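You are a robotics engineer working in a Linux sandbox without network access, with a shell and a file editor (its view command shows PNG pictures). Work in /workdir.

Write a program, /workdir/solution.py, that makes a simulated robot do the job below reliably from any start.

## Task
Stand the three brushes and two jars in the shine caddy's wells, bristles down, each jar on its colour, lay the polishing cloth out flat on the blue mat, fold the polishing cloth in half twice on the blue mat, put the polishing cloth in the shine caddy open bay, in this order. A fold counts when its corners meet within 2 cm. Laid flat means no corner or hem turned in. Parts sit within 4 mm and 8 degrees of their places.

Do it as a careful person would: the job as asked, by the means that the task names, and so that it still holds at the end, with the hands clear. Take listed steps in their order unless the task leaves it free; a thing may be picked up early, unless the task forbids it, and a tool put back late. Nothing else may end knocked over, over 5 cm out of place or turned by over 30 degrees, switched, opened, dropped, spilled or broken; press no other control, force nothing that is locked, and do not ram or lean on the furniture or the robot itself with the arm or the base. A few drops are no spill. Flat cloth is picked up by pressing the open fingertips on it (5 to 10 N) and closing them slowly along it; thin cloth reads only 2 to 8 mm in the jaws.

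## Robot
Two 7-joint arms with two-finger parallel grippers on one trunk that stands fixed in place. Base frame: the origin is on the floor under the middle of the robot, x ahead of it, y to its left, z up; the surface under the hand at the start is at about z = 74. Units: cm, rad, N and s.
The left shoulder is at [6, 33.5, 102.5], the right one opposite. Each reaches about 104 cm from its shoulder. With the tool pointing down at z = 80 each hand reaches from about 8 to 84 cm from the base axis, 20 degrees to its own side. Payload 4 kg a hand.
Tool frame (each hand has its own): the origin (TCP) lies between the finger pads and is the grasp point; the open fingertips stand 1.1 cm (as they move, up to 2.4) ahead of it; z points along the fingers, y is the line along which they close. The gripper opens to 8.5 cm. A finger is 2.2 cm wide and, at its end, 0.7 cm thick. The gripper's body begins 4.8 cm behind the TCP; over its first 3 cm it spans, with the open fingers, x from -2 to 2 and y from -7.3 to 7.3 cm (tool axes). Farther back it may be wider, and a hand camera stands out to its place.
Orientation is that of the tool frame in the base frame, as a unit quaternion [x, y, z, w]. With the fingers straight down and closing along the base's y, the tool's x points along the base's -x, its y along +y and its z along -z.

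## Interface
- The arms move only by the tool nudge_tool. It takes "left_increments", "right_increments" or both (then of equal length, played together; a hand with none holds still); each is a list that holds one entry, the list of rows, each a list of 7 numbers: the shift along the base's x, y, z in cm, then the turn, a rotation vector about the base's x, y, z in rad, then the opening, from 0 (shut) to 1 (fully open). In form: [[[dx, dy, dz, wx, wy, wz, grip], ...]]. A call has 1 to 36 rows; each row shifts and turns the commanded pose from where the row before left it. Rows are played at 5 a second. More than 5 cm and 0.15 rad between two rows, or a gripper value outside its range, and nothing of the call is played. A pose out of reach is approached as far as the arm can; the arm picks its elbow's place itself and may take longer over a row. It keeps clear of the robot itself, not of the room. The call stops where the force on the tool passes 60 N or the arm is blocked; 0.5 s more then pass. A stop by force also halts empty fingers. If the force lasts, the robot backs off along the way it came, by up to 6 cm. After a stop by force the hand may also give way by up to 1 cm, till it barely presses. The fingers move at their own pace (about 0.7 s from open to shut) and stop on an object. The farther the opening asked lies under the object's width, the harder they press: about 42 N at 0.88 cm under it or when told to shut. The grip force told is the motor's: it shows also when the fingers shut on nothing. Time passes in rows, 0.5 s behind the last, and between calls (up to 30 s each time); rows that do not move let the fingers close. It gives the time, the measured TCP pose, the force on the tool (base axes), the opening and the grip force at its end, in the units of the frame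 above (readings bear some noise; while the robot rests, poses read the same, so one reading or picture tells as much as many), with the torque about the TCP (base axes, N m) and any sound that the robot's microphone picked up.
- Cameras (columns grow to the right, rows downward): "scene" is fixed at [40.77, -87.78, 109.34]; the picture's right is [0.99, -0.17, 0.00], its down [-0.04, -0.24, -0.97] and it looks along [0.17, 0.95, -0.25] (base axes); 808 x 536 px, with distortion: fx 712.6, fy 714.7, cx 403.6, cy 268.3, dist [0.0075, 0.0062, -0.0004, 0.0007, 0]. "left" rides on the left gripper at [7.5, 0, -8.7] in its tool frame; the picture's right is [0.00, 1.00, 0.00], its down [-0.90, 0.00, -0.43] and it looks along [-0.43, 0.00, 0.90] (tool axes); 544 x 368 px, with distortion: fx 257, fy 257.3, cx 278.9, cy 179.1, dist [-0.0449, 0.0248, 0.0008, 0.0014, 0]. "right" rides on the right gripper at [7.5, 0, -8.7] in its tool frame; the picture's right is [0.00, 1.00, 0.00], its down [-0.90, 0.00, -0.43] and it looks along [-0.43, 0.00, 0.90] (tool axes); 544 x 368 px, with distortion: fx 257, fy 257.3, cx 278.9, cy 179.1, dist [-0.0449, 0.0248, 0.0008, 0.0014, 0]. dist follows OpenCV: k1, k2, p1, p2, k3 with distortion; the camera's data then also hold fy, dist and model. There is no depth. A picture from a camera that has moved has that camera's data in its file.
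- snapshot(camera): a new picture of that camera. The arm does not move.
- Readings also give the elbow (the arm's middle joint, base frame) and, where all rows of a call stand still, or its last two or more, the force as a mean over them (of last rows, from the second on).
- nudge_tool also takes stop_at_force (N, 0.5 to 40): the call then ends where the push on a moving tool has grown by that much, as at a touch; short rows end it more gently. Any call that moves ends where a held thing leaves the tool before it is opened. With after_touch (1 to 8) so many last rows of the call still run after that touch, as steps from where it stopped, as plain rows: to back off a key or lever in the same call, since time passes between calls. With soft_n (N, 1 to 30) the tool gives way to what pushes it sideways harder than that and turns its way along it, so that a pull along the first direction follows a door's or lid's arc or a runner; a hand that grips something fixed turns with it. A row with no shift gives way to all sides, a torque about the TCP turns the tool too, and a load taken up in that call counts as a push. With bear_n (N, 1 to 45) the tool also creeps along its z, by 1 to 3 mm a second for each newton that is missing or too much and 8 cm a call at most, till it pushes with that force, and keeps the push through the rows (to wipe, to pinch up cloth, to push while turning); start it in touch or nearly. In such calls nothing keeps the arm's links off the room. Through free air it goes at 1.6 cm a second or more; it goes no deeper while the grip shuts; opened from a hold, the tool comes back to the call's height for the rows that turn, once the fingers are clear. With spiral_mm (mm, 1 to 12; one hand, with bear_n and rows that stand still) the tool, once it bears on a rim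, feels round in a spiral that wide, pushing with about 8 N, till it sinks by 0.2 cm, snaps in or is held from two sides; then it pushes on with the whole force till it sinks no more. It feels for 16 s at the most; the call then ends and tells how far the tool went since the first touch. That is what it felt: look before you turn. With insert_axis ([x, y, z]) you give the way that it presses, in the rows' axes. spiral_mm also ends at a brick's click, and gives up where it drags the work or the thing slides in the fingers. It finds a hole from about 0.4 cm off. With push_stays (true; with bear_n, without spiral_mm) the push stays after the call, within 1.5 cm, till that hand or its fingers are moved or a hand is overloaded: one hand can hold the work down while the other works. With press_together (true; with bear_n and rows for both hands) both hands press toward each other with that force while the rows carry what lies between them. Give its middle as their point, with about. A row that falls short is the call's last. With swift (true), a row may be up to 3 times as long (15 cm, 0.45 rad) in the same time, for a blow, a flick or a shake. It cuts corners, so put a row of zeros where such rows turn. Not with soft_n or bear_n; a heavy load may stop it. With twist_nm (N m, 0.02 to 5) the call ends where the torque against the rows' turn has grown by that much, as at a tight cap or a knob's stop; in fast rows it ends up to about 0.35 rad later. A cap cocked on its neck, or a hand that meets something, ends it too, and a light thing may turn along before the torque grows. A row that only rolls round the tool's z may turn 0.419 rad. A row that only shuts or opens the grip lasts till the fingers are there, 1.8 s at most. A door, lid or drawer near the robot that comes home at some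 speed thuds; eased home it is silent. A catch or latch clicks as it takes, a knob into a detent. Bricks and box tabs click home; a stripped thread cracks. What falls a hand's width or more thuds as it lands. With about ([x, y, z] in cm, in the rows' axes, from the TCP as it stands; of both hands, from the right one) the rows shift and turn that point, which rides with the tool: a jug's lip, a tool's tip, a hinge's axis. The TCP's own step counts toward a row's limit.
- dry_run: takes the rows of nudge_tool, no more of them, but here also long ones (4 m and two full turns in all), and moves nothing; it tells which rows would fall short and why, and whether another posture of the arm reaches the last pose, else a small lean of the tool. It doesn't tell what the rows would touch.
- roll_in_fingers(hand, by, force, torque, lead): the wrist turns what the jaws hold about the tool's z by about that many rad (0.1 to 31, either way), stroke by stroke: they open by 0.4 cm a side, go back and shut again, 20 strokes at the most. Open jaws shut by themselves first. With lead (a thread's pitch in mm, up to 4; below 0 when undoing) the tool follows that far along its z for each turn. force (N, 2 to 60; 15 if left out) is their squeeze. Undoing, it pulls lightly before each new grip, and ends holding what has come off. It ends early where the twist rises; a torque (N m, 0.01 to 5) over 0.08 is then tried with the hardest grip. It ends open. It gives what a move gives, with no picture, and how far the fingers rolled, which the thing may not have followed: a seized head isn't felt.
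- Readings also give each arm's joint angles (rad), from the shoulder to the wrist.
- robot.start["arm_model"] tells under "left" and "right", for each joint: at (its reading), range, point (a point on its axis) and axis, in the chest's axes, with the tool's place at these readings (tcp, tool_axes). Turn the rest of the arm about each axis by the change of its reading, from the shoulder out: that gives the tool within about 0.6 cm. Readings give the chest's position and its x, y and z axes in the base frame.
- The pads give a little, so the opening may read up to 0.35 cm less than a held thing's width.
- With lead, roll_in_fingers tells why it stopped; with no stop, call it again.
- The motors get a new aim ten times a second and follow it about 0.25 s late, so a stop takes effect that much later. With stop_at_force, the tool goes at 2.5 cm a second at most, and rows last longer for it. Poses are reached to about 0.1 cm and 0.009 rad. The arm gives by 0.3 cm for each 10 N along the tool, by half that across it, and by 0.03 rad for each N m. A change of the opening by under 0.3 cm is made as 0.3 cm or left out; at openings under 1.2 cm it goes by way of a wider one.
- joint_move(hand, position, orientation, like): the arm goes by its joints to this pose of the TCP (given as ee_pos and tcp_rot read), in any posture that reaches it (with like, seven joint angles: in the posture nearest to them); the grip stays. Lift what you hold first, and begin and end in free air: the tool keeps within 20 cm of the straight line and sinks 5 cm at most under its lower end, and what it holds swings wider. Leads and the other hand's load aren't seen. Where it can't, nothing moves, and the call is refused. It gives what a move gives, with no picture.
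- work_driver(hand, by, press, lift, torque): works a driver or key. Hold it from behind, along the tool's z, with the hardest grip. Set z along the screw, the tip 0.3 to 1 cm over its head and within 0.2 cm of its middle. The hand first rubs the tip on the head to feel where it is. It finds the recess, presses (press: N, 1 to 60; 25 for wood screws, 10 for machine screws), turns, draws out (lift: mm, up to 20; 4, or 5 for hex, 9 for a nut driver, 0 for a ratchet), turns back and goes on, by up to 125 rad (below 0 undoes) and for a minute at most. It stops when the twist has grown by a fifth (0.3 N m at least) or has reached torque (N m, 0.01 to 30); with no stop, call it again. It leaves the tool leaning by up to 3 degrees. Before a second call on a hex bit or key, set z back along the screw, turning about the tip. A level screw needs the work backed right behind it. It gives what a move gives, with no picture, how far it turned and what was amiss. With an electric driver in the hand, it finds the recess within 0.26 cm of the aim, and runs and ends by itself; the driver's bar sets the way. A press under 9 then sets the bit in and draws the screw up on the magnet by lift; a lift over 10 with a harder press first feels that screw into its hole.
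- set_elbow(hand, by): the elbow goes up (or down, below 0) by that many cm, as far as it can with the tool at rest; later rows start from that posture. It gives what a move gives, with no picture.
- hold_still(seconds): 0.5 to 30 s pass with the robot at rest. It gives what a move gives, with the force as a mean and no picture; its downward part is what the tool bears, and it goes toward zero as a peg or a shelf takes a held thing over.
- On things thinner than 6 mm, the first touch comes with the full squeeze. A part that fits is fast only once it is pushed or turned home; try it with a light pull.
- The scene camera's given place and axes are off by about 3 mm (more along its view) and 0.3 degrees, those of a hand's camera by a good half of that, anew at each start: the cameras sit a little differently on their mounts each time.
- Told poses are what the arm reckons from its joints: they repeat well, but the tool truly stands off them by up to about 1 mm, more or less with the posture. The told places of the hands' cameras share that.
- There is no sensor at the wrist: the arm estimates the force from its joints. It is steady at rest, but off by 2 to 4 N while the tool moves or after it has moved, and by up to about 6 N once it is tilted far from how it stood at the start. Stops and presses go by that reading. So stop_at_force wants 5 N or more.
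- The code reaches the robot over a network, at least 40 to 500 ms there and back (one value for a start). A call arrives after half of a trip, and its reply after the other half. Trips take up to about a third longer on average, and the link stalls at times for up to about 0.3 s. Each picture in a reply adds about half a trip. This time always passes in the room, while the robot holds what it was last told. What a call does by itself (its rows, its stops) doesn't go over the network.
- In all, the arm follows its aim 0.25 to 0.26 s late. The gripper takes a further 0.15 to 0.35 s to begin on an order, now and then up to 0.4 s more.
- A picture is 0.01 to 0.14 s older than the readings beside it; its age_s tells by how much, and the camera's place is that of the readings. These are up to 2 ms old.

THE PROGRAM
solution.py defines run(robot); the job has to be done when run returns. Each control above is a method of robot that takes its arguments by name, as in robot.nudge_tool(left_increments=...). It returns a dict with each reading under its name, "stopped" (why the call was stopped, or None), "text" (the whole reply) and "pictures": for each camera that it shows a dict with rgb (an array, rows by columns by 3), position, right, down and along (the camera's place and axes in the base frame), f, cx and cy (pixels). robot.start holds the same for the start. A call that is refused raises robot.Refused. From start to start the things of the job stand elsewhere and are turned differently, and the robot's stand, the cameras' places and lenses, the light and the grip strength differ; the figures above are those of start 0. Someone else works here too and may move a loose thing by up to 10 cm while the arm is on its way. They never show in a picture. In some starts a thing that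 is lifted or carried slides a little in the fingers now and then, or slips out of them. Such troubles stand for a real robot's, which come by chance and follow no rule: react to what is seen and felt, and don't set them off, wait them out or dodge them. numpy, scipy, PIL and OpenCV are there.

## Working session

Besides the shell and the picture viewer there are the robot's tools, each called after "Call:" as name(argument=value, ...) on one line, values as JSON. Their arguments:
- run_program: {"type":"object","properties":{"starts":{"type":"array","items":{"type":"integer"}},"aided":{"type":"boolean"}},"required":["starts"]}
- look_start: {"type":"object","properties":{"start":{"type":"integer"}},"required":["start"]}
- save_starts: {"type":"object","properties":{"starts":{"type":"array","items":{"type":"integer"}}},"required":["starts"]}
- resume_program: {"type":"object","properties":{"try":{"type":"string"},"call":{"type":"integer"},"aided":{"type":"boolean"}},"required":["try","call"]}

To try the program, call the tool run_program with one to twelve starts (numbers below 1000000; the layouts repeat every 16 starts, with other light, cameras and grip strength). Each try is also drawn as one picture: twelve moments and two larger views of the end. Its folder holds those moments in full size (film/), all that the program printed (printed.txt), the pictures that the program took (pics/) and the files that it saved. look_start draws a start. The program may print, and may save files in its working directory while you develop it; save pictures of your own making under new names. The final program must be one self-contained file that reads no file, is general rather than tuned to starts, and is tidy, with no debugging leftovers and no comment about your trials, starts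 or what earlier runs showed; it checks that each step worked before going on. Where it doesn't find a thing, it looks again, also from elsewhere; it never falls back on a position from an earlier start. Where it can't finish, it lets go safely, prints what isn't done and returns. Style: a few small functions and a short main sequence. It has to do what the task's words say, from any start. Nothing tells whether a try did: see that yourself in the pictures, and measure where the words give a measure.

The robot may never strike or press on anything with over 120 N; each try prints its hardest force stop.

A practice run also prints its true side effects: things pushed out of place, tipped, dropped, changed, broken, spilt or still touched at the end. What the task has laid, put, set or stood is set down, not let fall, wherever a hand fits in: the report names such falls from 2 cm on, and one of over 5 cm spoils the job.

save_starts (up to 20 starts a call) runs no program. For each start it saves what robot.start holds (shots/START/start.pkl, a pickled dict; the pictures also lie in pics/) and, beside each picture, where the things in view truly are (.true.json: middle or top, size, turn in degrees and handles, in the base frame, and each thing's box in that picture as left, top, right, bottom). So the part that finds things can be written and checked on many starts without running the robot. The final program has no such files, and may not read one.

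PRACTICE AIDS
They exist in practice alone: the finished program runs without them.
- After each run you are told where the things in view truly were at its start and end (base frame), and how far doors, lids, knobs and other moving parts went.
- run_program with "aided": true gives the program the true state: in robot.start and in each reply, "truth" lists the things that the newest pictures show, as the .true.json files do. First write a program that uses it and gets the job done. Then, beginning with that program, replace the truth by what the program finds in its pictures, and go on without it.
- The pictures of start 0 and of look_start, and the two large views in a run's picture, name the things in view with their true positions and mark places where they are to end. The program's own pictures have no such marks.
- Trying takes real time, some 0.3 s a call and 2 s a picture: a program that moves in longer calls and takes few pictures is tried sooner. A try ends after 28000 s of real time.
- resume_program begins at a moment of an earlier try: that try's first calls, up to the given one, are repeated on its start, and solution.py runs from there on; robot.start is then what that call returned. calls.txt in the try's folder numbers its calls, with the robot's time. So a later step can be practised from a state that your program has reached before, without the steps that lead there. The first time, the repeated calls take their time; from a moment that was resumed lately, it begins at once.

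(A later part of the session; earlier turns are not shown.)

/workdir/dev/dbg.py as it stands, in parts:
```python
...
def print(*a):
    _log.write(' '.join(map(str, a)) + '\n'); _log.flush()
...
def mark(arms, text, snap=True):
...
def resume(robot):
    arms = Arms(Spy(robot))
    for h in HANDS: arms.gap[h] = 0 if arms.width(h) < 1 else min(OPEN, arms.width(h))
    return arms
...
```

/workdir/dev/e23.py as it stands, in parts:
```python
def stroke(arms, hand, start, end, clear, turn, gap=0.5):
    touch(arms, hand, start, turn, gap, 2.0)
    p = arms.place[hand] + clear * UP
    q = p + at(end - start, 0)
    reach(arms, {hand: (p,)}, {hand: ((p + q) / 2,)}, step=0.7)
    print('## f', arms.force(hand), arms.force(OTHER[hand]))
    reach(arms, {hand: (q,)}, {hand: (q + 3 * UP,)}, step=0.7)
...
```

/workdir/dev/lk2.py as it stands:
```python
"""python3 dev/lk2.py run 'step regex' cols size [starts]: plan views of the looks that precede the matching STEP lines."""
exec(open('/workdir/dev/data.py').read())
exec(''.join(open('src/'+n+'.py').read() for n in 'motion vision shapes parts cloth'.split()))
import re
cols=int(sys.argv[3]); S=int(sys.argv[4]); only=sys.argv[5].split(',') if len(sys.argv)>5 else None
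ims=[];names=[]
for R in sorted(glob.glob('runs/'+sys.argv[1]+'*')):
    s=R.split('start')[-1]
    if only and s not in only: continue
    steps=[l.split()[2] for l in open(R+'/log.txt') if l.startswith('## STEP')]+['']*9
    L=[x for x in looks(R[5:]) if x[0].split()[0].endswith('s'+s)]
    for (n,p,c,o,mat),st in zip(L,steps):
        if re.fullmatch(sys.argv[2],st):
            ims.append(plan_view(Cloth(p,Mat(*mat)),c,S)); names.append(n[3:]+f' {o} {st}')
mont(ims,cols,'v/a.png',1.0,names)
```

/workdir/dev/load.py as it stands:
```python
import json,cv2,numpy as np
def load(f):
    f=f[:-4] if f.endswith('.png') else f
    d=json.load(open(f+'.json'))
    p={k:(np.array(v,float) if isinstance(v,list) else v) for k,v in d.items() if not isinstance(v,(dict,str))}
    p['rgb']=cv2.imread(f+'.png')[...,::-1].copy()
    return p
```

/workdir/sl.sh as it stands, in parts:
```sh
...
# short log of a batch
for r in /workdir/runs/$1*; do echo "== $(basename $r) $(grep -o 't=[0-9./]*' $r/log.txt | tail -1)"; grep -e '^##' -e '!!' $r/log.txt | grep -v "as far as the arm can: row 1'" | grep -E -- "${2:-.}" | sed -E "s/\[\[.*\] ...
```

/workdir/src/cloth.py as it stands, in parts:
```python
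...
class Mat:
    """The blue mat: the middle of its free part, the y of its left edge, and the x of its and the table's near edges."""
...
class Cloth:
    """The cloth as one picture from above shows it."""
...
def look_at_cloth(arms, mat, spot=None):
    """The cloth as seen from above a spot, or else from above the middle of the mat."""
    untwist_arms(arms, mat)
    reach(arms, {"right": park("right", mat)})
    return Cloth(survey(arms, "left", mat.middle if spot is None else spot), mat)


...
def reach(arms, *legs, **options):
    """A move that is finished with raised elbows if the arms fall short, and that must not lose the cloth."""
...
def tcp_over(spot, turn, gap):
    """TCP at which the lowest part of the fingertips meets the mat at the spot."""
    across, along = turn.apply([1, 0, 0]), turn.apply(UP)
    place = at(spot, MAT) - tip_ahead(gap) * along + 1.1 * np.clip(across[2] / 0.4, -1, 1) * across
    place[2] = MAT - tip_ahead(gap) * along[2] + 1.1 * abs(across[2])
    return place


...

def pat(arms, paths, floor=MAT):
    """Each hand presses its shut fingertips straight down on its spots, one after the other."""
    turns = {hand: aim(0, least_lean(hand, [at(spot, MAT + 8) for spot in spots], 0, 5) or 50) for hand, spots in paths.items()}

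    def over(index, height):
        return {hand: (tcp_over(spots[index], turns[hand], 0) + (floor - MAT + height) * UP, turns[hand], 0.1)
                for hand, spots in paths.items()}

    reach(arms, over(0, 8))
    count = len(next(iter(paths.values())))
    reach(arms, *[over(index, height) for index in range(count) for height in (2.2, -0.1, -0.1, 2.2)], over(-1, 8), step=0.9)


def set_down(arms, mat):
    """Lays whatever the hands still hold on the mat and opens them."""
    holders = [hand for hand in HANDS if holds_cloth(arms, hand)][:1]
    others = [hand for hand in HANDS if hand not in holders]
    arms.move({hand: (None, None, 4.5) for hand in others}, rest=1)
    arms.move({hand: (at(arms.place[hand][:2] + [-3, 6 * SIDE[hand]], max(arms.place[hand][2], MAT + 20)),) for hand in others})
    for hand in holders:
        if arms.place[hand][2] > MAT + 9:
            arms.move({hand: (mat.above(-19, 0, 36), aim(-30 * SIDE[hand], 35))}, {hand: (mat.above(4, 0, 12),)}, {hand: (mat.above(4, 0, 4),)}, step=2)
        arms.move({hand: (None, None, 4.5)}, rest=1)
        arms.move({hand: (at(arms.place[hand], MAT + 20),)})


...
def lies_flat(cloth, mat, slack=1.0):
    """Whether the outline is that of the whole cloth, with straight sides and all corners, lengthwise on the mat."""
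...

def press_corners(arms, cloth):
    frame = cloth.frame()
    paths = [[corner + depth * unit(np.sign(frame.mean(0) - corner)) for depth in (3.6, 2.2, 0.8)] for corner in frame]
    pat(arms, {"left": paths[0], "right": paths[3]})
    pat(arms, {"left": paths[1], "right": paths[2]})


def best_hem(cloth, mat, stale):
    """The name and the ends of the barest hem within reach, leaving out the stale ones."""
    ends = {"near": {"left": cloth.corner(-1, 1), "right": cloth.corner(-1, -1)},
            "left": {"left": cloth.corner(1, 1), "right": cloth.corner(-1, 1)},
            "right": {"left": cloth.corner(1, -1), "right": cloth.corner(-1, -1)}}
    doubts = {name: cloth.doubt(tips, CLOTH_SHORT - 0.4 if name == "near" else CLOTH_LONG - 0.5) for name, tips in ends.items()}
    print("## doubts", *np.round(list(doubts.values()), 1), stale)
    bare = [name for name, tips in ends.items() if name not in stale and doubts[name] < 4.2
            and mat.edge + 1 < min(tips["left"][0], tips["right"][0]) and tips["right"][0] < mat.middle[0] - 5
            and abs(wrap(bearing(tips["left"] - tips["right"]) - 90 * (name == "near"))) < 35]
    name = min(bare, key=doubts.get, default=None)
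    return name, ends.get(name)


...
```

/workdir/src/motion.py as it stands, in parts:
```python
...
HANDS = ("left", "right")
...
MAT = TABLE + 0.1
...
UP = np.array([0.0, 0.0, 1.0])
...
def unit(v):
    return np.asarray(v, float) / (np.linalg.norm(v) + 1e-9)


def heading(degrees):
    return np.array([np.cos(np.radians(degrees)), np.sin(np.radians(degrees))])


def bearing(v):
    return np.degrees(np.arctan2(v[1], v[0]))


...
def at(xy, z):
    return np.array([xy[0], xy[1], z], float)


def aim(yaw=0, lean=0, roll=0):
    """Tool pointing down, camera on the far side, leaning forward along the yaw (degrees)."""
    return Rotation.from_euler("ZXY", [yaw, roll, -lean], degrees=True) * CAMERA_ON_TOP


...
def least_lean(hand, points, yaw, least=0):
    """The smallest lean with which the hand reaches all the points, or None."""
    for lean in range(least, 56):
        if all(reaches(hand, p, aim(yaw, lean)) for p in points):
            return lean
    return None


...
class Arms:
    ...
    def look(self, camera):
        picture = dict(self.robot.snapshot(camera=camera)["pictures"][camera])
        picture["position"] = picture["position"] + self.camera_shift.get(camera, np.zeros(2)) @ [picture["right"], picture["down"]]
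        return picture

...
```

```bash
cd /workdir; for s in 32 33 35 36 39; do echo "== $s"; grep -E '^## (STEP|flat|doubts|trouble|FAILED|look|w |diagonal|edge|trailed|took|hanging)' runs/103_start$s/log.txt | sed -n '/parts done/,$p' | sed -E 's/\[\[.*\]\]//; s/^## //; s/ +/ /g; s/edges.*//; s/top [0-9.]+//; s/\{\}//' | tr '\n' ';' | sed 's/look/\nlook/g'; echo; done
```

```text
== 32
STEP parts done;
look  open 0.34  ;flat? [78.6 2.3] [17.3 19.6 19.3 19.7] [0.9 5. 3.7 2.4] 4.9 0.9 295;doubts 10.7 11.0 11.5 [];STEP None;w l 0.2;trailed 33.1;w r 0.24;diagonal 36.5;w l 0.17;took corner;edge 19.0;
look  open 0.73  ;flat? [73.6 4.1] [31.3 20.6 28.2 21.4] [0.6 0.5 0.1 0.8] 0.3 1.0 630;doubts 3.7 1.7 5.2 [];STEP left;w r 0.2;w l 0.2;took side 27.6;hanging 28.6;
look  open 0.94  ;STEP pat;flat? [70.9 6.6] [31.6 25.2 31.9 24.5] [0.6 0.5 0. 0. ] 0.4 -1.2 788;
look  open 0.94  ;flat? [70.8 6.6] [31.7 25.1 32. 24.7] [0.7 0.4 0.1 0.2] 0.3 -1.4 793;doubts 1.0 1.3 2.3 [];STEP near;w l 0.65;w r 0.0;w r 0.2;took near 19.8;hanging 20.6;
look  open 0.97  ;flat? [70.7 4.2] [33.1 25.6 31.2 25.8] [0.3 0.7 0.5 0.2] 0.2 2.3 821;doubts 1.9 1.1 2.0 ['near'];STEP left;w r 0.2;w l 0.0;w l 0.2;took side 28.0;hanging 28.7;
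look  open 0.94  ;STEP pat;flat? [70.8 6.7] [32.1 25. 32.8 24. ] [0.9 0.5 0.5 0.6] 0.3 -1.1 786;
look  open 0.95  ;flat? [70.8 6.8] [32.1 25.2 32.9 24. ] [0.9 0.6 0.5 0.7] 0.4 -0.8 791;doubts 1.6 1.8 1.4 ['left'];STEP right;w r 0.0;w r 0.2;w l 0.17;took side 27.0;hanging 27.1;
look  open 0.93  ;STEP pat;flat? [69.3 7.2] [32.6 24.3 31.3 25.4] [0.8 0.8 0.3 1.1] 0.3 -0.0 786;
look  open 0.94  ;flat? [69.3 7.2] [32.3 24.4 31.7 25.2] [1.1 0.6 0. 1.1] 0.3 -0.2 788;doubts 1.6 1.8 3.0 ['right'];STEP near;w l 0.17;w r 0.17;took near 20.3;hanging 21.0;
look  open 0.97  ;flat? [71.1 7.3] [32.2 24.9 31.9 25.7] [0.3 0.3 0.1 0.9] 0.1 -0.7 810;FAILED the cloth could not be laid flat;
== 33
STEP parts done;
look  open 0.34  ;flat? [78. 2.5] [17.5 20.6 19.4 19.1] [0.6 5.9 3.7 2.4] 5.5 -2.0 292;doubts 10.8 10.9 11.7 [];STEP None;w l 0.2;trailed 32.4;w r 0.23;diagonal 38.0;w l 0.2;took corner;edge 18.1;
look  open 0.62  ;flat? [73.5 4. ] [29.5 18.8 25. 22.5] [0.9 1.2 1.1 0.8] 1.5 1.3 530;doubts 8.6 2.8 5.7 [];STEP left;w r 0.2;w l 0.2;took side 27.9;hanging 28.8;
look  open 0.85  ;flat? [69.3 4.3] [29.7 25.7 28.9 22.8] [1. 1.2 0.6 1.2] 1.3 -1.8 703;doubts 1.8 3.6 3.3 [];STEP near;w l 0.17;w r 0.2;took near 19.0;hanging 18.8;
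look  open 0.97  ;STEP pat;flat? [70.8 4.6] [31.9 25.2 32.4 25.5] [0.4 0.4 1.5 0.2] 0.1 -1.8 808;
look  open 0.99  ;flat? [70.6 4.5] [32.2 25.4 32.5 25.6] [0.4 0.1 1.5 0.3] 0.1 -1.8 819;doubts 1.9 1.1 1.8 [];STEP left;w r 0.2;w l 0.2;took side 28.5;hanging 28.4;
look  open 0.98  ;STEP pat;flat? [70.3 5.6] [32.4 25.6 32.3 24.6] [0.1 0.8 0.1 1. ] 0.1 -1.4 809;
look  open 0.99  ;flat? [70.4 5.6] [32.4 25.5 32.4 24.8] [0.1 0.7 0. 0.7] 0.1 -1.5 813;doubts 1.0 1.2 1.7 ['left'];STEP near;w l 0.12;w l 0.23;w r 0.12;w r 0.2;took near 19.8;hanging 20.9;
look  open 0.94  ;STEP pat;flat? [68.8 6. ] [30.2 25.7 30.8 25.5] [0. 1. 0. 1.2] 0.3 -0.1 773;
look  open 0.95  ;flat? [68.8 6. ] [31. 25.5 30.5 25.6] [0.2 0.7 0.1 1. ] 0.4 0.0 784;doubts 3.0 1.4 2.2 ['near'];STEP left;w r 0.2;w l 0.2;took side 28.1;hanging 28.6;
look  open 0.97  ;flat? [69.9 4.7] [32.6 25.8 31.5 25.3] [0.7 0.6 1.1 0.7] 0.2 -1.4 810;FAILED the cloth could not be laid flat;
== 35
STEP parts done;
look  open 0.27  ;flat? [72.9 10.7] [15.3 14.2 21.1 14.7] [0.9 0.4 3.7 3.6] 1.6 -3.8 217;doubts 10.1 14.8 10.6 [];STEP None;w r 0.0;w r 0.91;trailed 31.7;w l 0.25;diagonal 31.2;trailed 37.9;w r 0.15;diagonal 40.1;w l 0.15;took corner;edge 22.5;
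look  open 0.84  ;flat? [72.4 12.8] [32.3 25.8 27. 22.1] [0.7 0.7 3. 1.2] 0.3 -2.1 694;doubts 3.7 1.6 5.9 [];STEP left;w r 0.11;w r 0.21;w l 0.15;took side 27.1;hanging 28.3;
look  open 0.95  ;STEP pat;flat? [69.4 13.3] [32.7 23.8 31.1 25.6] [0.6 0.7 0.5 0.2] 0.3 0.3 788;
look  open 0.96  ;flat? [69.4 13.3] [32.8 23.7 31.1 25.6] [0.6 0.4 0.2 0.7] 0.2 0.4 788;doubts 1.6 1.0 3.2 [];STEP left;w r 0.15;w l 0.21;took side 28.6;hanging 28.7;
look  open 0.97  ;STEP pat;flat? [69.7 13.2] [32.7 25.7 32. 24.3] [0.7 0.2 0.5 0. ] 0.3 -0.8 807;
look  open 0.97  ;flat? [69.7 13.2] [32.6 25.5 31.9 24.5] [0.6 0.1 0.3 0.2] 0.4 -0.9 809;doubts 0.8 1.2 1.8 ['left'];STEP near;w l 0.08;w l 0.21;w r 0.0;w r 0.21;took near 20.1;hanging 20.9;
look  open 0.94  ;STEP pat;flat? [70.1 13.1] [30.1 24.7 31.4 25.8] [0.7 0. 0. 0.4] 0.1 -2.0 774;
look  open 0.94  ;flat? [70. 13.1] [30.1 24.5 31.4 26. ] [0.6 0.4 0.2 0.4] 0.7 -1.8 779;doubts 2.4 2.9 1.0 ['near'];STEP right;w r 0.15;w l 0.15;took side 29.0;hanging 28.6;
look  open 0.95  ;flat? [69.6 14.8] [32.7 23.5 31.7 25.3] [0.5 0.4 0. 0. ] 0.4 -0.3 787;doubts 2.0 1.3 2.3 ['right'];STEP left;w r 0.0;w r 0.21;w l 0.0;w l 0.25;took side 26.9;hanging 28.5;
look  open 0.97  ;flat? [70. 13.] [32.6 25. 31.9 25.1] [0.3 0.8 0. 0.5] 0.1 -1.1 805;FAILED the cloth could not be laid flat;
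== 36
STEP parts done;
look  open 0.25  ;flat? [77.8 3.6] [14.7 10.6 17.1 17.1] [0.6 0. 3.8 2.5] 2.7 1.3 196;doubts 11.8 12.0 16.8 [];STEP None;w r 0.31;trailed 30.6;w l 0.0;w l 0.15;diagonal 38.1;w l 0.25;took corner;edge 17.2;
look  open 0.74  ;flat? [72.7 11.4] [30.1 22.4 28.5 21.5] [0.9 0.8 2.9 0.9] 1.2 0.4 622;doubts 5.5 2.1 7.9 [];STEP left;w r 0.15;w l 0.19;took side 28.0;hanging 28.8;
look  open 0.94  ;STEP pat;flat? [70.3 13.9] [31.8 24.4 31.6 24.2] [0.5 0.3 0.1 0.3] 0.3 -1.7 771;
look  open 0.94  ;flat? [70.3 13.9] [31.8 24.3 31.7 24.4] [0.5 0.3 0. 0.2] 0.2 -1.7 775;doubts 1.3 1.4 2.1 [];STEP near;w l 0.0;w l 0.19;w r 0.12;w r 0.15;took near 19.6;hanging 19.0;
look  open 0.95  ;STEP pat;flat? [69.9 13. ] [31.3 24. 32.5 25.5] [0.2 0.1 0.7 0. ] 0.5 -1.7 784;
look  open 0.97  ;flat? [69.7 13. ] [32.3 24.2 32.2 25.4] [0.2 0.2 0.1 0. ] 0.2 -0.7 799;doubts 1.5 0.9 1.8 ['near'];STEP left;w r 0.19;w l 0.15;took side 27.8;hanging 28.6;
look  open 0.94  ;STEP pat;flat? [69.7 14.1] [32.2 24.2 32.2 24.6] [0.2 0.6 0.6 0.1] 0.2 -1.1 785;
look  open 0.95  ;flat? [69.6 14.1] [32.3 24.6 32.2 24.4] [0.3 0.4 0.2 0.1] 0.1 -1.1 794;doubts 1.1 1.0 2.9 ['left'];STEP near;w l 0.15;w r 0.15;took near 20.4;hanging 21.0;
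look  open 0.95  ;STEP pat;flat? [69.7 13.9] [30.9 24.7 32.5 25.2] [0.2 0.4 0. 0.5] 0.2 -1.4 791;
look  open 0.96  ;flat? [69.6 13.9] [31.5 24.6 32.2 25.2] [0.2 0.1 0.2 0.4] 0.2 -1.2 799;doubts 1.5 1.7 1.8 ['near'];STEP left;w r 0.15;w l 0.0;w l 0.19;took side 27.9;hanging 28.6;
look  open 0.96  ;flat? [70.5 13.8] [32.5 25. 32.4 24.3] [0.4 0.3 0.3 0.2] 0.2 -1.7 800;FAILED the cloth could not be laid flat;
== 39
STEP parts done;
look  open 0.27  ;flat? [78.5 -0.1] [16.1 17.5 14. 16.6] [0.8 4.7 0.8 2.1] 2.5 1.8 221;doubts 10.2 13.5 13.7 [];STEP None;w l 0.28;trailed 28.4;w r 0.24;diagonal 33.2;trailed 29.0;w l 0.24;diagonal 33.8;trailed 28.6;w r 0.2;diagonal 38.6;w r 0.16;took corner;edge 19.6;
look  open 0.66  ;flat? [73.3 4.5] [27.8 19.6 29.8 21.1] [0.7 1.9 0.2 0.2] 2.4 0.9 555;doubts 6.7 6.6 2.3 [];STEP right;w r 0.0;w r 0.28;w l 0.16;took side 27.7;hanging 28.7;
look  open 0.88  ;flat? [70.6 3.6] [31.8 21.6 30. 26.5] [0.8 1.7 1.1 0. ] 0.3 -2.0 738;doubts 4.3 3.0 1.8 [];STEP right;w r 0.28;w l 0.16;took side 28.4;hanging 28.7;
look  open 0.89  ;flat? [70.9 4. ] [32.7 21.2 29.1 27. ] [1.1 1.4 0.4 0.3] 0.3 -1.6 735;doubts 5.7 2.6 2.7 ['right'];STEP left;w r 0.04;w r 0.2;w l 0.0;w l 0.2;took side 26.9;hanging 26.9;
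look  open 0.95  ;STEP pat;flat? [68.5 3.7] [32.7 24.6 32.4 24.3] [0.3 0.1 0.3 0.2] 0.2 0.2 793;
look  open 0.95  ;flat? [68.6 3.7] [32.7 24.6 32.2 24.3] [0.3 0.2 0.2 0.1] 0.2 0.2 795;doubts 1.4 0.9 2.0 [];STEP left;w r 0.12;w r 0.24;w l 0.2;took side 27.4;hanging 28.5;
look  open 0.91  ;STEP pat;flat? [70.4 1.6] [32.7 24.2 31.3 24.5] [0.5 0.9 0.3 0.4] 0.3 -2.1 777;
look  open 0.93  ;flat? [70.4 1.6] [32.9 24.3 31.4 24.6] [0.4 0.4 0.1 0.5] 0.4 -2.0 788;doubts 1.1 1.1 2.7 ['left'];STEP near;w l 0.12;w l 0.28;w r 0.2;took near 19.3;hanging 18.8;
look  open 0.93  ;flat? [68.4 4. ] [30.1 25.7 32.5 25.5] [0.8 1.4 0.8 1.2] 0.8 0.3 782;FAILED the cloth could not be laid flat;
```

```bash
cd /workdir; cat dev/data.py | head -60; python3 dev/lk2.py 103 '.*' 8 240 32,33,35,36,39
```

```text
import sys,glob,os,re,ast,cv2,numpy as np
sys.path[:0]=['.','dev']
from load import *; from mont import *
def looks(pattern, mark='look'):
    """(name, picture, true corners, open, mat) for each survey picture."""
    out=[]
    for R in sorted(glob.glob('runs/'+pattern+'*')):
        files=sorted([x for x in glob.glob(R+'/pics/*.png') if '000_' not in x],key=lambda x:int(os.path.basename(x).split('_')[0]))
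        lines=open(R+'/log.txt').read().split('\n'); snaps=[]; mat=None
        off=len(files)-sum('] snap ' in x for x in lines)
        for l in lines:
            m=re.match(r'\[(\d+)\] snap (\w+)',l)
            if m: snaps.append(m.group(2))
            m=re.match(r'## mat \[\s*(\S+)\s+(\S+)\s*\] (\S+)',l)
            if m: mat=([float(m.group(1)),float(m.group(2))],float(m.group(3)))
            if l.startswith('## '+mark) and '[[' in l:
                k=len(snaps)-1
                while snaps[k]=='scene': k-=1
                f=files[k+off]
                out.append((R[5:8]+'s'+R.split('start')[-1]+' '+os.path.basename(f)[:3],load(f),np.array(ast.literal_eval(re.search(r'\[\[.*\]\]',l).group(0))),float(re.search(r'open (\S+)',l).group(1)),mat))
    return out
def plan_view(cloth,corners,size=370,span=None,marks=()):
    P=cloth.plan; c=(cloth.outline.min(0)+cloth.outline.max(0))/2; span=span or np.ptp(cloth.outline,axis=0).max()+4
    k=size/span
    px=lambda p:(int(size/2-(p[1]-c[1])*k),int(size/2-(p[0]-c[0])*k))
    u,v=np.meshgrid(np.arange(size),np.arange(size))
    X=(c[0]-(v-size/2)/k-P.low[0])/P.cell; Y=(c[1]-(u-size/2)/k-P.low[1])/P.cell
    im=cv2.remap(P.rgb[...,::-1].copy(),X.astype(np.float32),Y.astype(np.float32),cv2.INTER_CUBIC)
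    for i,p in enumerate(corners):
        cv2.circle(im,px(p),3,(0,0,255),-1); cv2.putText(im,f'{p[2]-74.1:.1f}',(px(p)[0]+4,px(p)[1]+12),0,0.35,(0,0,255),1)
    for p,t in marks:
        cv2.circle(im,px(p),6,(0,255,255),1); cv2.putText(im,t,(px(p)[0]-10,px(p)[1]-8),0,0.4,(255,255,255),1)
    return imTraceback (most recent call last):
  File "/workdir/dev/lk2.py", line 14, in <module>
    ims.append(plan_view(Cloth(p,Mat(*mat)),c,S)); names.append(n[3:]+f' {o} {st}')
                                 ~~~^^^^^^
TypeError: Mat.__init__() missing 2 required positional arguments: 'near' and 'edge'
```

```bash
cd /workdir; sed -i 's/Cloth(p,Mat(\*mat))/Cloth(p,Mat(*mat,52.3,48.75))/' dev/lk2.py; python3 dev/lk2.py 103 'near|left|right|' 6 300 32,33,35,36,39
```

```text
(no output)
```

View /workdir/v/a.png

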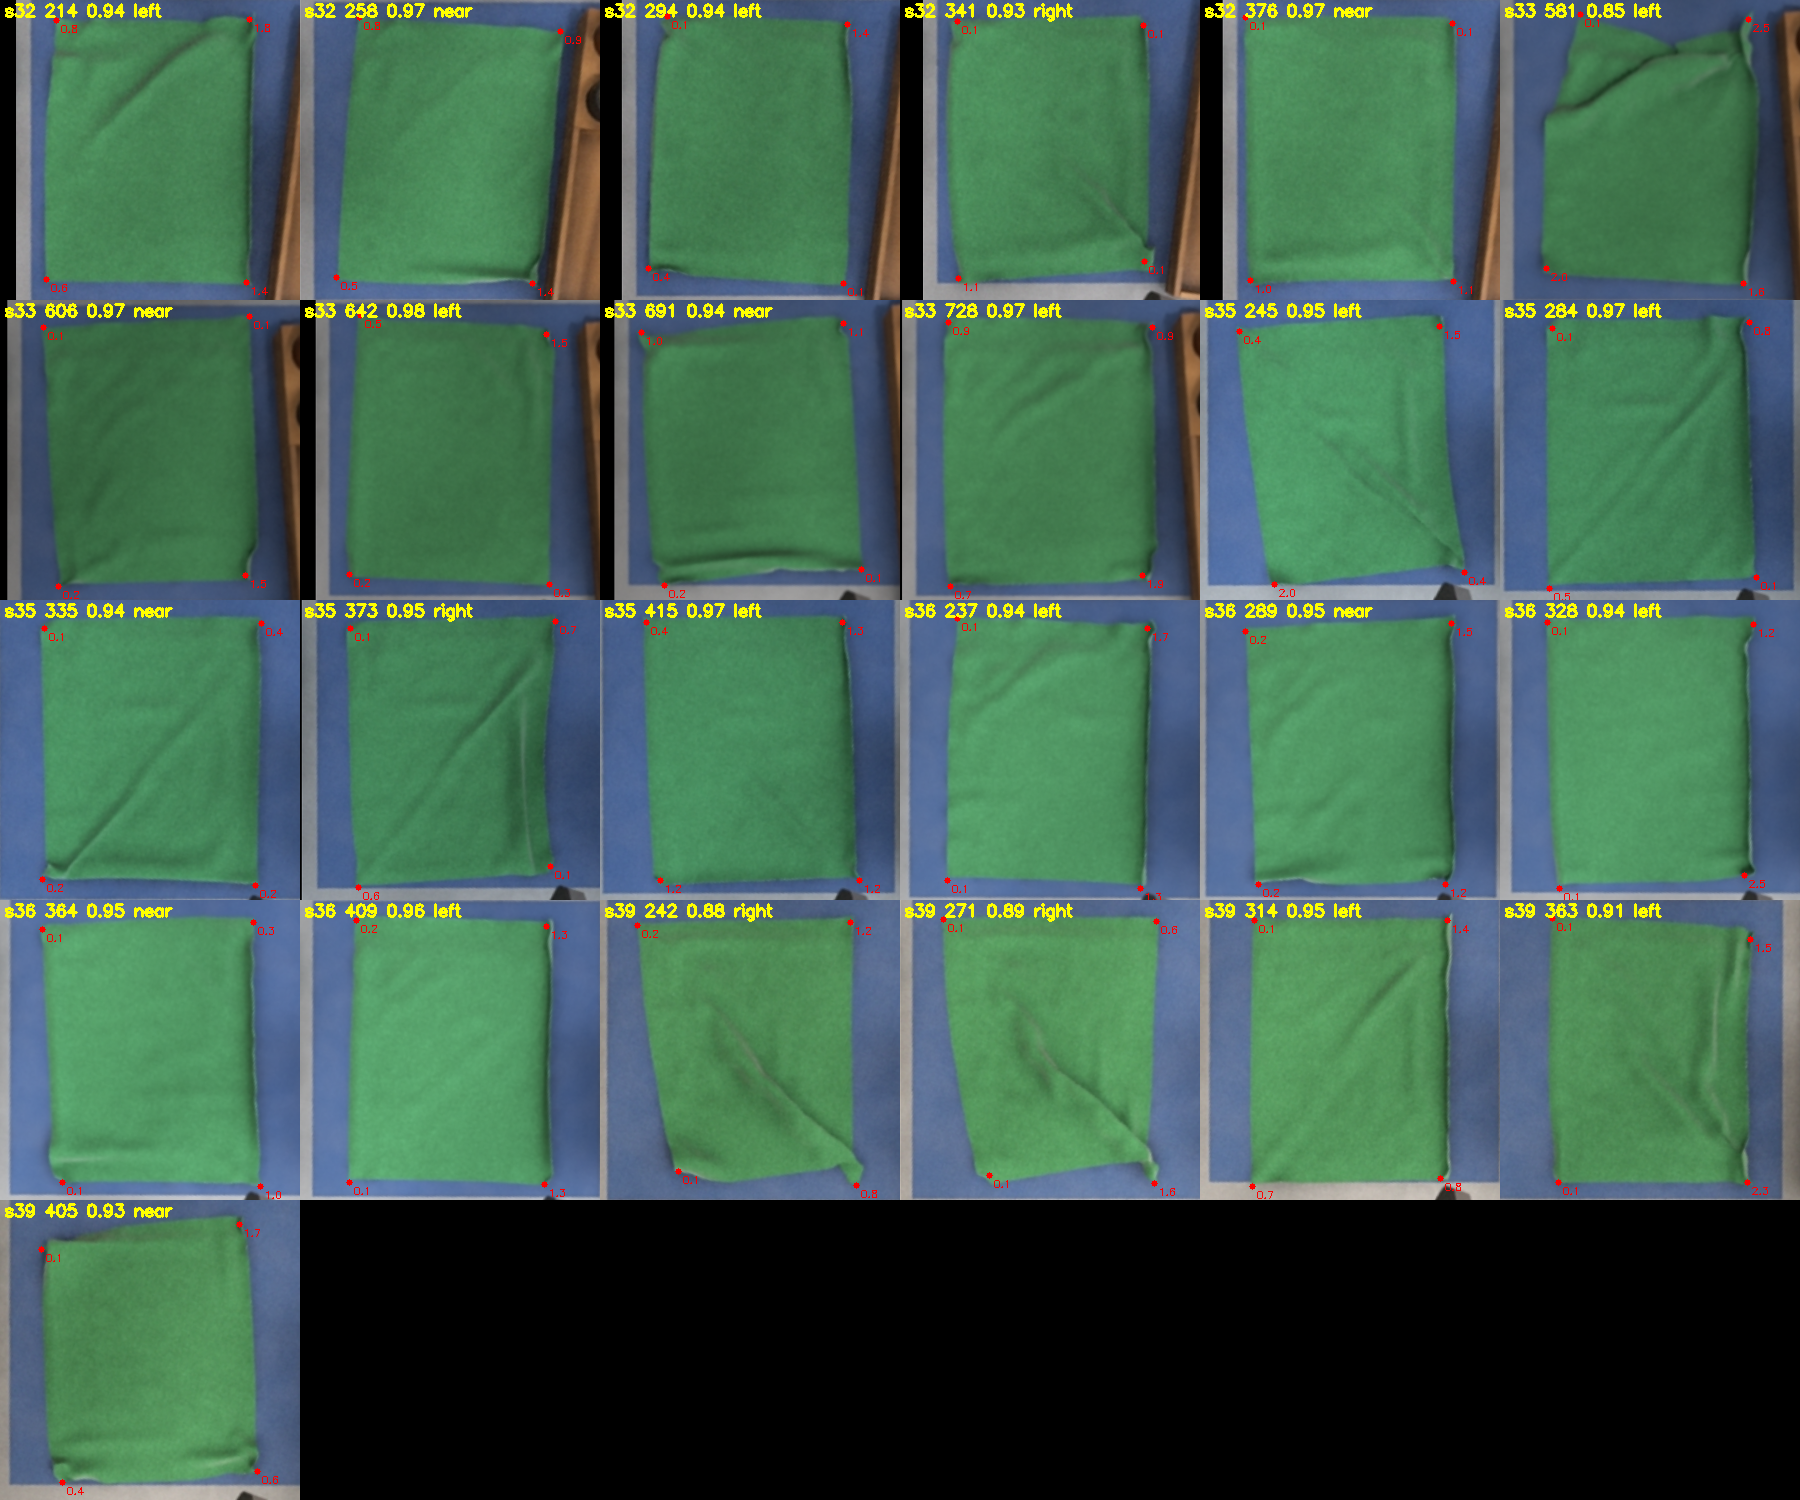

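```bash
cd /workdir; for s in 34 37 38 40 41 42 43; do echo "== $s"; grep -E '^## (STEP|flat|trouble|FAILED|look|overhang)' runs/103_start$s/log.txt | sed -n '/parts done/,$p' | sed -E 's/\[\[.*\]\]//; s/^## //; s/ +/ /g; s/edges.*//; s/top [0-9.]+//; s/\{\}//; s/flat\? \[[^]]*\]//; s/STEP //' | tr '\n' ';' | sed 's/look *open//g' | cut -c1-1100; echo; done; python3 dev/lk2.py 103 'pat' 8 230 32,35,36,39,34,37,38,40,41,42,43; grep -n -E 'STEP|snap left' runs/103_start36/log.txt | sed -n 1,40p | tr '\n' ';'
```

```text
== 34
parts done; 0.26  ; [15.9 13.5 14.3 16.5] [0.1 1. 1.8 1.8] 1.6 -0.4 222;None; 0.49  ; [31.1 33.5 5.8 14.8] [0. 1.4 0.4 1.2] 5.7 -1.8 406;left; 0.84  ; [32.9 20.4 29.5 25.9] [0.7 0.8 1. 0.4] 0.3 -1.0 716;left; 0.93  ;pat; [32.9 25.6 31.3 23.7] [0.6 0.5 1. 0.2] 0.3 -1.1 786; 0.96  ; [32.7 25.8 31.8 25.1] [0.7 0.4 1.2 0.1] 0.2 -1.2 815;left; 0.97  ;pat; [32.8 25.5 32.5 24.6] [0.4 0.6 0.1 0.7] 0.2 -0.8 815; 0.97  ; [32.8 25.5 32.5 24.8] [0.3 0.4 0.1 0.6] 0.2 -0.8 818;flat;overhang [-6.8 -5.5] [-7.02 -5.42];overhang [0.3 1.1] [0.3 1.24];overhang [2. 1.6] [1.98 1.67];f1;FAILED the hands cannot get there;

== 37
parts done; 0.27  ; [16.6 15. 16.5 13.5] [2.5 0.3 2.3 1.9] 1.0 -1.3 225;None;trouble the cloth does not open; 0.3  ; [24.5 14.8 29.9 6.3] [0.1 1.4 2.4 1.8] 0.9 -2.4 259;None; 0.73  ; [28.7 21.9 29.9 21.8] [0.2 1.3 0.8 0.9] 1.2 -0.7 632;right; 0.93  ;pat; [32.7 24.7 31.3 25. ] [0.9 0.6 0.2 0.1] 0.4 -2.0 788; 0.95  ; [32.6 24.9 31.8 25.3] [0.7 0.6 0.1 0.3] 0.3 -1.9 806;flat;overhang [-5.5 -5.5] [-5.65 -5.47];overhang [0.8 0.9] [1. 1.];overhang [1.7 1.5] [1.88 1.62];f1;f2;FAILED the hands cannot get there;

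== 38
parts done; 0.26  ; [14.1 12.3 18. 18. ] [0.2 0.3 3.8 2.8] 2.7 2.6 218;None; 0.57  ; [29.1 14.3 28. 19. ] [0.1 0.6 0.5 1.2] 0.8 0.6 484;left; 0.92  ;pat; [32.4 25. 31.2 24. ] [0.8 0.5 1.1 0.1] 0.6 -0.8 771; 0.93  ; [32.3 24.9 31.4 24.3] [0.7 0.3 0.9 0.3] 0.6 -0.9 779;left; 0.97  ;pat; [32.3 24.6 32.1 25.1] [0.3 0.9 0. 0.4] 0.1 -1.7 799; 0.98  ; [32.3 24.7 32.1 25.1] [0.2 0.7 0. 0.5] 0.1 -1.8 802;near; 0.97  ;pat; [32.4 25.5 31.7 25.4] [0.2 1.5 0.6 0.2] 0.6 -0.5 808; 0.98  ; [32.4 25.5 32.1 25.4] [0.2 0.5 0.1 0.3] 0.1 -0.6 820;flat;overhang [-4. -4.4] [-3.86 -4.55];overhang [0.9 0.6] [1.19 0.59];overhang [1.3 1.1] [1.65 1.11];overhang [1.4 1. ] [1.1 1.1];overhang [1.6 1.2] [1.15 1.33];FAILED the cloth could not be slid to the table's edge;

== 40
parts done; 0.33  ; [17.4 16.3 18.8 17. ] [0.1 0.5 3.5 2.1] 2.3 2.8 277;None; 0.76  ; [29.4 24.9 28.2 19.4] [0.4 1.4 0.3 0.5] 0.6 -1.8 637;near; 0.97  ;pat; [31.8 25.8 31.9 25.3] [0.1 1.2 1.2 0.1] 0.1 -1.0 810; 0.98  ; [31.9 25.6 32.4 25.6] [0.1 0.8 0.6 0.3] 0.1 -0.9 823;flat;overhang [-5.5 -7.2] [-5.47 -7.35];overhang [1.6 0.9] [1. 1.];overhang [1.8 1.5] [0.9 1.25];f1;f2;FAILED the hands cannot get there;

== 41
parts done; 0.28  ; [11.8 14.1 18.2 18.7] [0.1 0.9 3.1 3.4] 1.7 -1.9 225;None; 0.53  ; [28.4 14.4 28.8 18. ] [0.3 0.8 3.6 1.6] 2.3 -2.5 435;left; 0.96  ;pat; [32.2 25.5 32.3 24.4] [0.8 0.2 1.2 0.1] 0.2 -1.0 797; 0.97  ; [32.1 25.6 32.2 24.3] [0.6 0.1 0.5 0.1] 0.2 -1.1 800;near; 0.96  ;pat; [31. 26.1 31.9 24.9] [0.8 0.1 1.2 0.1] 0.2 -0.9 794; 0.97  ; [31. 25.9 32.4 24.9] [0.5 0.1 1. 0.1] 0.5 -0.5 804;left; 0.97  ;pat; [32.3 25.6 31.9 24.8] [0.1 0.6 0.3 0.5] 0.2 -1.8 803; 0.98  ; [32.3 25.7 32. 24.6] [0.2 0.6 0.4 0.4] 0.2 -1.7 807;near; 0.97  ;pat; [32. 25.2 32.5 25.4] [0.3 0.1 0.1 0.6] 0.1 -2.0 816; 0.97  ; [32.1 25.2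 32.3 25.4] [0.4 0.1 0. 0.6] 0.1 -2.1 815;flat;overhang [-5.6 -5.3] [-5.69 -5.46];overhang [0.7 2.2] [0.71 2.22];overhang [1.9 2. ] [2.05 1.88];f1;f2;FAILED the hands cannot get there;

== 42
parts done; 0.25  ; [15.2 15. 13.9 17. ] [0.3 0.7 0.7 3.8] 2.1 -0.3 217;None; 0.72  ; [27.7 23.3 28. 21. ] [0.4 2.4 0.3 0.6] 0.7 -0.0 615;near; 0.92  ;pat; [30.5 24.8 31. 25.6] [0.3 0.8 0.2 0.2] 0.3 -1.2 767; 0.94  ; [31.3 24.8 31. 25.5] [0.4 2. 0. 0.1] 0.7 -0.2 776;right; 0.96  ;pat; [32.1 25.4 32.4 24.9] [0.2 1. 0.5 0.8] 0.2 -0.8 807; 0.98  ; [32.1 25.4 32.4 25. ] [0.2 0.5 0.1 0.5] 0.1 -0.7 813;flat;overhang [-6.2 -4.3] [-6.47 -4.14];overhang [1.3 0.6] [1.65 1.15];overhang [1.6 1. ] [1.99 0.86];overhang [1.7 1.4] [1.09 1.44];overhang [1.4 1.1] [0.8 1.29];FAILED the cloth could not be slid to the table's edge;

== 43
parts done; 0.24  ; [14.4 13.7 20.1 17. ] [0.2 0.4 4.1 3.8] 2.8 2.9 213;None; 0.95  ;pat; [32.5 25.4 32. 24.7] [1. 0.1 0.7 0.4] 0.6 -0.6 801; 0.97  ; [32.5 25.3 32.2 24.9] [0.7 0.1 0.4 0.1] 0.1 -0.6 810;flat;overhang [-6.4 -4.6] [-6.54 -4.33];overhang [1.3 1.5] [1.31 1.58];overhang [1.7 1.7] [1.68 1.85];f1;f2;FAILED the hands cannot get there;

4:[4] snap left;7:[6] snap left;171:## STEP parts done;174:[113] snap left;179:## STEP None;200:[129] snap left;205:[132] snap left;215:[139] snap left;229:[148] snap left;234:[153] snap left;238:[156] snap left;259:[171] snap left;264:## STEP left;281:[184] snap left;300:[198] snap left;303:## STEP pat;313:[208] snap left;318:## STEP near;324:[213] snap left;334:[220] snap left;371:[246] snap left;374:## STEP pat;384:[256] snap left;389:## STEP left;406:[269] snap left;425:[283] snap left;428:## STEP pat;438:[293] snap left;443:## STEP near;449:[298] snap left;476:[317] snap left;479:## STEP pat;489:[327] snap left;494:## STEP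 left;511:[340] snap left;521:[347] snap left;540:[361] snap left;
```

View /workdir/v/a.png

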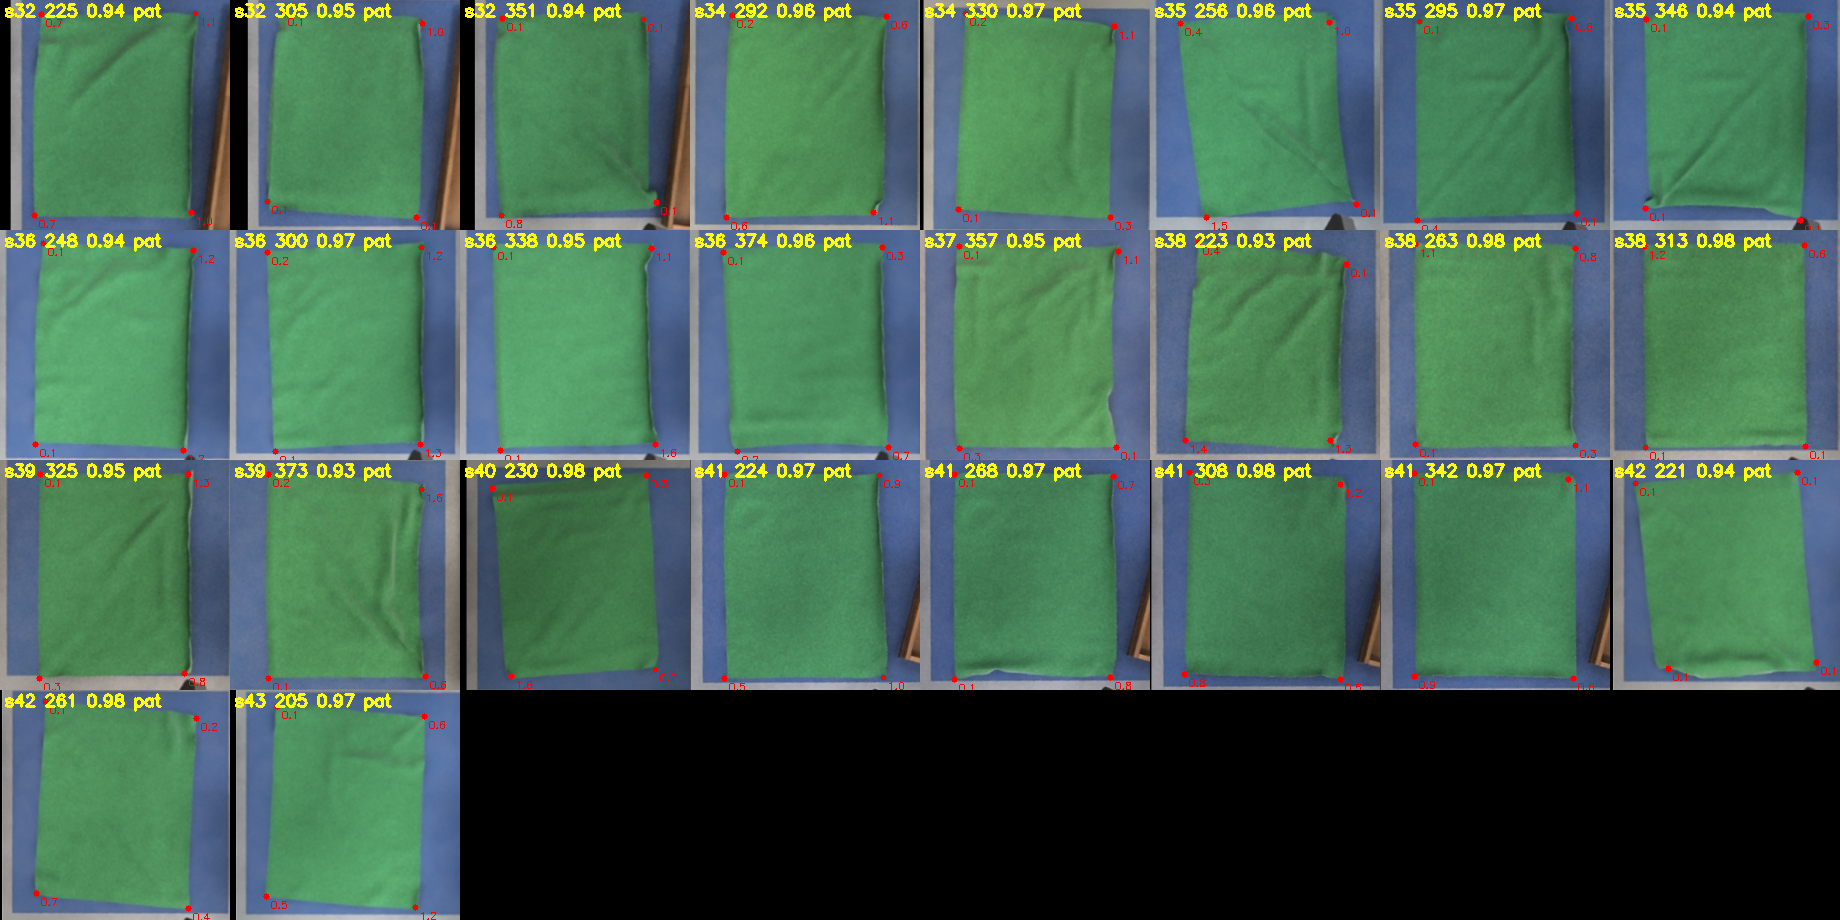

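```bash
cd /workdir; grep -n '^## mat' runs/103_start{36,43,38,42,34}/log.txt; sed -n '196,202p' runs/103_start36/calls.txt | cut -c1-200; sed -n '296,304p' runs/103_start36/log.txt | cut -c1-200; cat dev/e49.py; cat r.sh mk.sh dev/cn.py
```

```text
runs/103_start36/log.txt:15:## mat [70.74 13.2 ] 31.0 53.0 48.74 {'left': array([0.28, 0.56]), 'right': array([-0.04,  0.  ])}
runs/103_start43/log.txt:15:## mat [70.95  3.  ] 20.800000000000004 52.6 48.75 {'left': array([ 0.  , -0.05]), 'right': array([0.09, 0.  ])}
runs/103_start38/log.txt:15:## mat [70.66  3.  ] 20.400000000000006 52.8 48.86 {'left': array([0.03, 0.14]), 'right': array([-0.12,  0.  ])}
runs/103_start42/log.txt:15:## mat [70.66  3.1 ] 20.800000000000004 52.6 48.76 {'left': array([0.07, 0.14]), 'right': array([0.01, 0.  ])}
runs/103_start34/log.txt:15:## mat [70.88  3.3 ] 20.800000000000004 52.8 48.78 {'left': array([0.04, 0.12]), 'right': array([0.12, 0.  ])}
196 434.5 s nudge_tool
197 437.1 s nudge_tool
198 437.6 s snapshot
199 438.3 s snapshot
200 442.0 s nudge_tool
201 450.9 s nudge_tool
202 453.3 s nudge_tool
[194] t=430.4/760 l p=[83.39, 2.67, 77.09] a=[0, 42, 0] f=[-1.1, 0.0, -2.1] gap=2.6 e=[34, 3, 113] q=[0.8, 1.3, 0.9, 1.1, -1.0, 0.4, 0.0] r p=[55.12, 2.03, 77.38] a=[0, 26, 20] f=[1.1, 0.6, -0.1] gap=
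[195] t=432.4/763 l p=[77.66, 7.65, 91.06] a=[0, 42, 0] f=[-0.9, -1.3, -2.0] gap=2.6 e=[28, 6, 126] q=[0.9, 1.0, 0.9, 1.4, -0.9, 0.5, 0.2] r p=[50.31, -4.27, 91.76] a=[0, 25, 20] f=[1.7, 1.1, -2.3] ga
[196] t=434.5/765 r p=[49.84, -16.7, 101.97] a=[30, 30, 0] f=[0.7, 1.1, -1.4] gap=8.53 e=[12, -38, 144] q=[-0.6, 0.2, -0.9, 2.0, 0.1, 0.5, 0.1]
[197] t=437.1/768 l p=[58.29, 17.04, 110.02] a=[-18, 30, 0] f=[-1.1, 0.0, -1.3] gap=8.49 e=[13, 21, 142] q=[1.1, 0.3, 1.1, 1.6, -0.5, 0.9, 0.4]
[198] snap left
[199] snap scene
## look {} [[54.9, 26.3, 74.2], [87.1, 25.1, 74.2], [85.8, 1.7, 75.8], [53.9, 2.6, 75.4]] open 0.94 top 75.8 edges [32.2 23.5 31.9 23.8]
## STEP pat
## flat? [70.3 13.9] [31.8 24.4 31.6 24.2] [0.5 0.3 0.1 0.3] 0.3 -1.7 771

def run(robot):
    arms = resume(robot)
    mat = Mat([70.7, 3.2], 20.8, 52.8, 48.78)
    arms.camera_shift = {'left': np.array([0.08, 0.32]), 'right': np.array([0.02, 0])}
    cloth = Cloth(arms.look('left'), mat)
    cloth = push_to_edge(arms, mat, cloth)
    meet(arms, 'edge'); show_box(cloth, 'edge'); print('## juts', overhangs(cloth, mat))
    cloth = rest_on_mat(arms, mat, cloth)
    meet(arms, 'end'); show_box(cloth, 'end')
#!/bin/bash
cd /workdir; R=$(ls -d runs/* | tail -1); echo $R; grep -v '^\[.*snap' $R/log.txt | grep -e '^##' -e '!!' ${2:+-e "$2"} | grep -v "as far as the arm can: row 1'" | sed -E 's/^## meet (\[[^]]*\]).*/   meet \1/; s/ top [0-9.]+//; s/, approached as far as the arm can//' | tr -d "'" | cut -c1-200 | tail -${1:-30}
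#!/bin/bash
cd /workdir; cat src/motion.py src/vision.py src/shapes.py src/parts.py src/cloth.py $(ls src/fold.py 2>/dev/null) dev/dbg.py "$@" > solution.py; python3 -c "import solution" ; rm -f log.txt; date
"""python3 dev/cn.py run: plan close-ups of the corners in 'hand corner' pictures."""
import sys,glob,os,re,cv2,numpy as np
sys.path[:0]=['.','dev']
exec(open('src/motion.py').read()+open('src/vision.py').read())
from load import *; from mont import *
ims=[];names=[]
cols=int(sys.argv[2])
for R in sorted(glob.glob('runs/'+sys.argv[1]+'*')):
    files=sorted([x for x in glob.glob(R+'/pics/*.png') if '000_' not in x],key=lambda x:int(os.path.basename(x).split('_')[0]))
    L=open(R+'/log.txt').read().split('\n'); tot=sum('] snap ' in l for l in L); k=0; last=None
    for i,l in enumerate(L):
        if '] snap ' in l: k+=1
        m=re.search(r'(\[\[.*\]\])',l)
        if l.startswith('##') and m: last=np.array(eval(m.group(1)))
        if l.startswith('## hand corner') and 'stack' not in l:
            p=load(files[k+len(files)-tot])
            c=last[np.argmin(np.linalg.norm(last[:,:2]-np.array(p['position'])[:2],axis=1))]
            pl=Plan(p,MAT+0.2,c[:2]-5,c[:2]+5,0.045)
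            im=np.ascontiguousarray(pl.rgb.transpose(1,0,2)[::-1,::-1,::-1])
            im=cv2.resize(im,(220,220)); cv2.circle(im,(110,110),2,(0,0,255),-1)
            ims.append(im); names.append('s'+R.split('start')[-1]+' '+l.split()[-1]+f' z{c[2]-74.1:.1f}')
mont(ims,cols,'v/a.png',1.0,names)
```

```bash
cd /workdir; cp src/cloth.py dev/cloth_v11.py; python3 - <<'E'
s=open('src/cloth.py').read()
a=s.index('def pat(arms'); b=s.index('def set_down')
s=s[:a]+'''def stroke(arms, ends, ways):
    """The hands' shut fingertips skim the cloth, each along its ways up to its end spots, and press down there."""
    def over(index, back, height):
        spots = {hand: ends[hand][index] - back * ways[hand][index] for hand in HANDS}
        turns = {hand: aim(0, least_lean(hand, [at(ends[hand][index] + [3, 0], MAT + 8)], 0, 5) or 50) for hand in HANDS}
        return {hand: (tcp_over(spots[hand], turns[hand], 0) + height * UP, turns[hand], 0.1) for hand in HANDS}

    stops = (3.0, 2.2), (2.7, 0.5), (0.2, 0.5), (0, -0.1), (0, -0.1), (0, 2.2)
    reach(arms, over(0, 3, 8))
    reach(arms, *[over(index, *stop) for index in range(len(ends["left"])) for stop in stops], over(-1, 0, 8), step=1.3)


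'''+s[b:]
a=s.index('def press_corners'); b=s.index('def best_hem')
s=s[:a]+'''def smooth_hems(arms, cloth):
    """Strokes outwards across the hems, all round the cloth."""
    frame = cloth.frame()
    far, near = frame[[0, 3]].mean(0), frame[1:3].mean(0)
    runs = {"left": [(far, frame[0], 3), (frame[0], frame[1], 8), (frame[1], near, 3)],
            "right": [(frame[3], far, 3), (frame[3], frame[2], 8), (near, frame[2], 3)]}
    ends, ways = {hand: [] for hand in HANDS}, {hand: [] for hand in HANDS}
    for hand in HANDS:
        for start, end, count in runs[hand]:
            along = unit(end - start)
            outward = heading(bearing(along) + 90)
            outward *= np.sign(outward @ (start - frame.mean(0)))
            ends[hand] += list(np.linspace(start + along, end - along, count) + 0.4 * outward)
            ways[hand] += [outward] * count
    stroke(arms, ends, ways)


'''+s[b:]
s=s.replace('press_corners(arms, cloth)','smooth_hems(arms, cloth)')
open('src/cloth.py','w').write(s)
E
cat >> dev/dbg.py <<'E'
SETUPS = {36: ([70.74, 13.2], 31.0, 53.0, 48.74, [0.28, 0.56], [-0.04, 0]), 43: ([70.95, 3], 20.8, 52.6, 48.75, [0, -0.05], [0.09, 0]),
          38: ([70.66, 3], 20.4, 52.8, 48.86, [0.03, 0.14], [-0.12, 0]), 42: ([70.66, 3.1], 20.8, 52.6, 48.76, [0.07, 0.14], [0.01, 0]),
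          34: ([70.88, 3.3], 20.8, 52.8, 48.78, [0.04, 0.12], [0.12, 0])}
def setup(robot, n):
    arms = resume(robot); s = SETUPS[n]
    arms.camera_shift = {'left': np.array(s[4], float), 'right': np.array(s[5], float)}
    mat = Mat(*s[:4]); print('## mat', mat.middle, mat.left, mat.near, mat.edge)
    return arms, mat
E
cat > dev/e52.py <<'E'

def run(robot):
    arms, mat = setup(robot, 36)
    cloth = Cloth(arms.look('left'), mat); mark(arms, 'look'); lies_flat(cloth, mat)
    for _ in range(2):
        smooth_hems(arms, cloth)
        cloth = look_at_cloth(arms, mat); mark(arms, 'look'); lies_flat(cloth, mat)
E
./mk.sh dev/e52.py
```

```text
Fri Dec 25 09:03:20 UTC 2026
```

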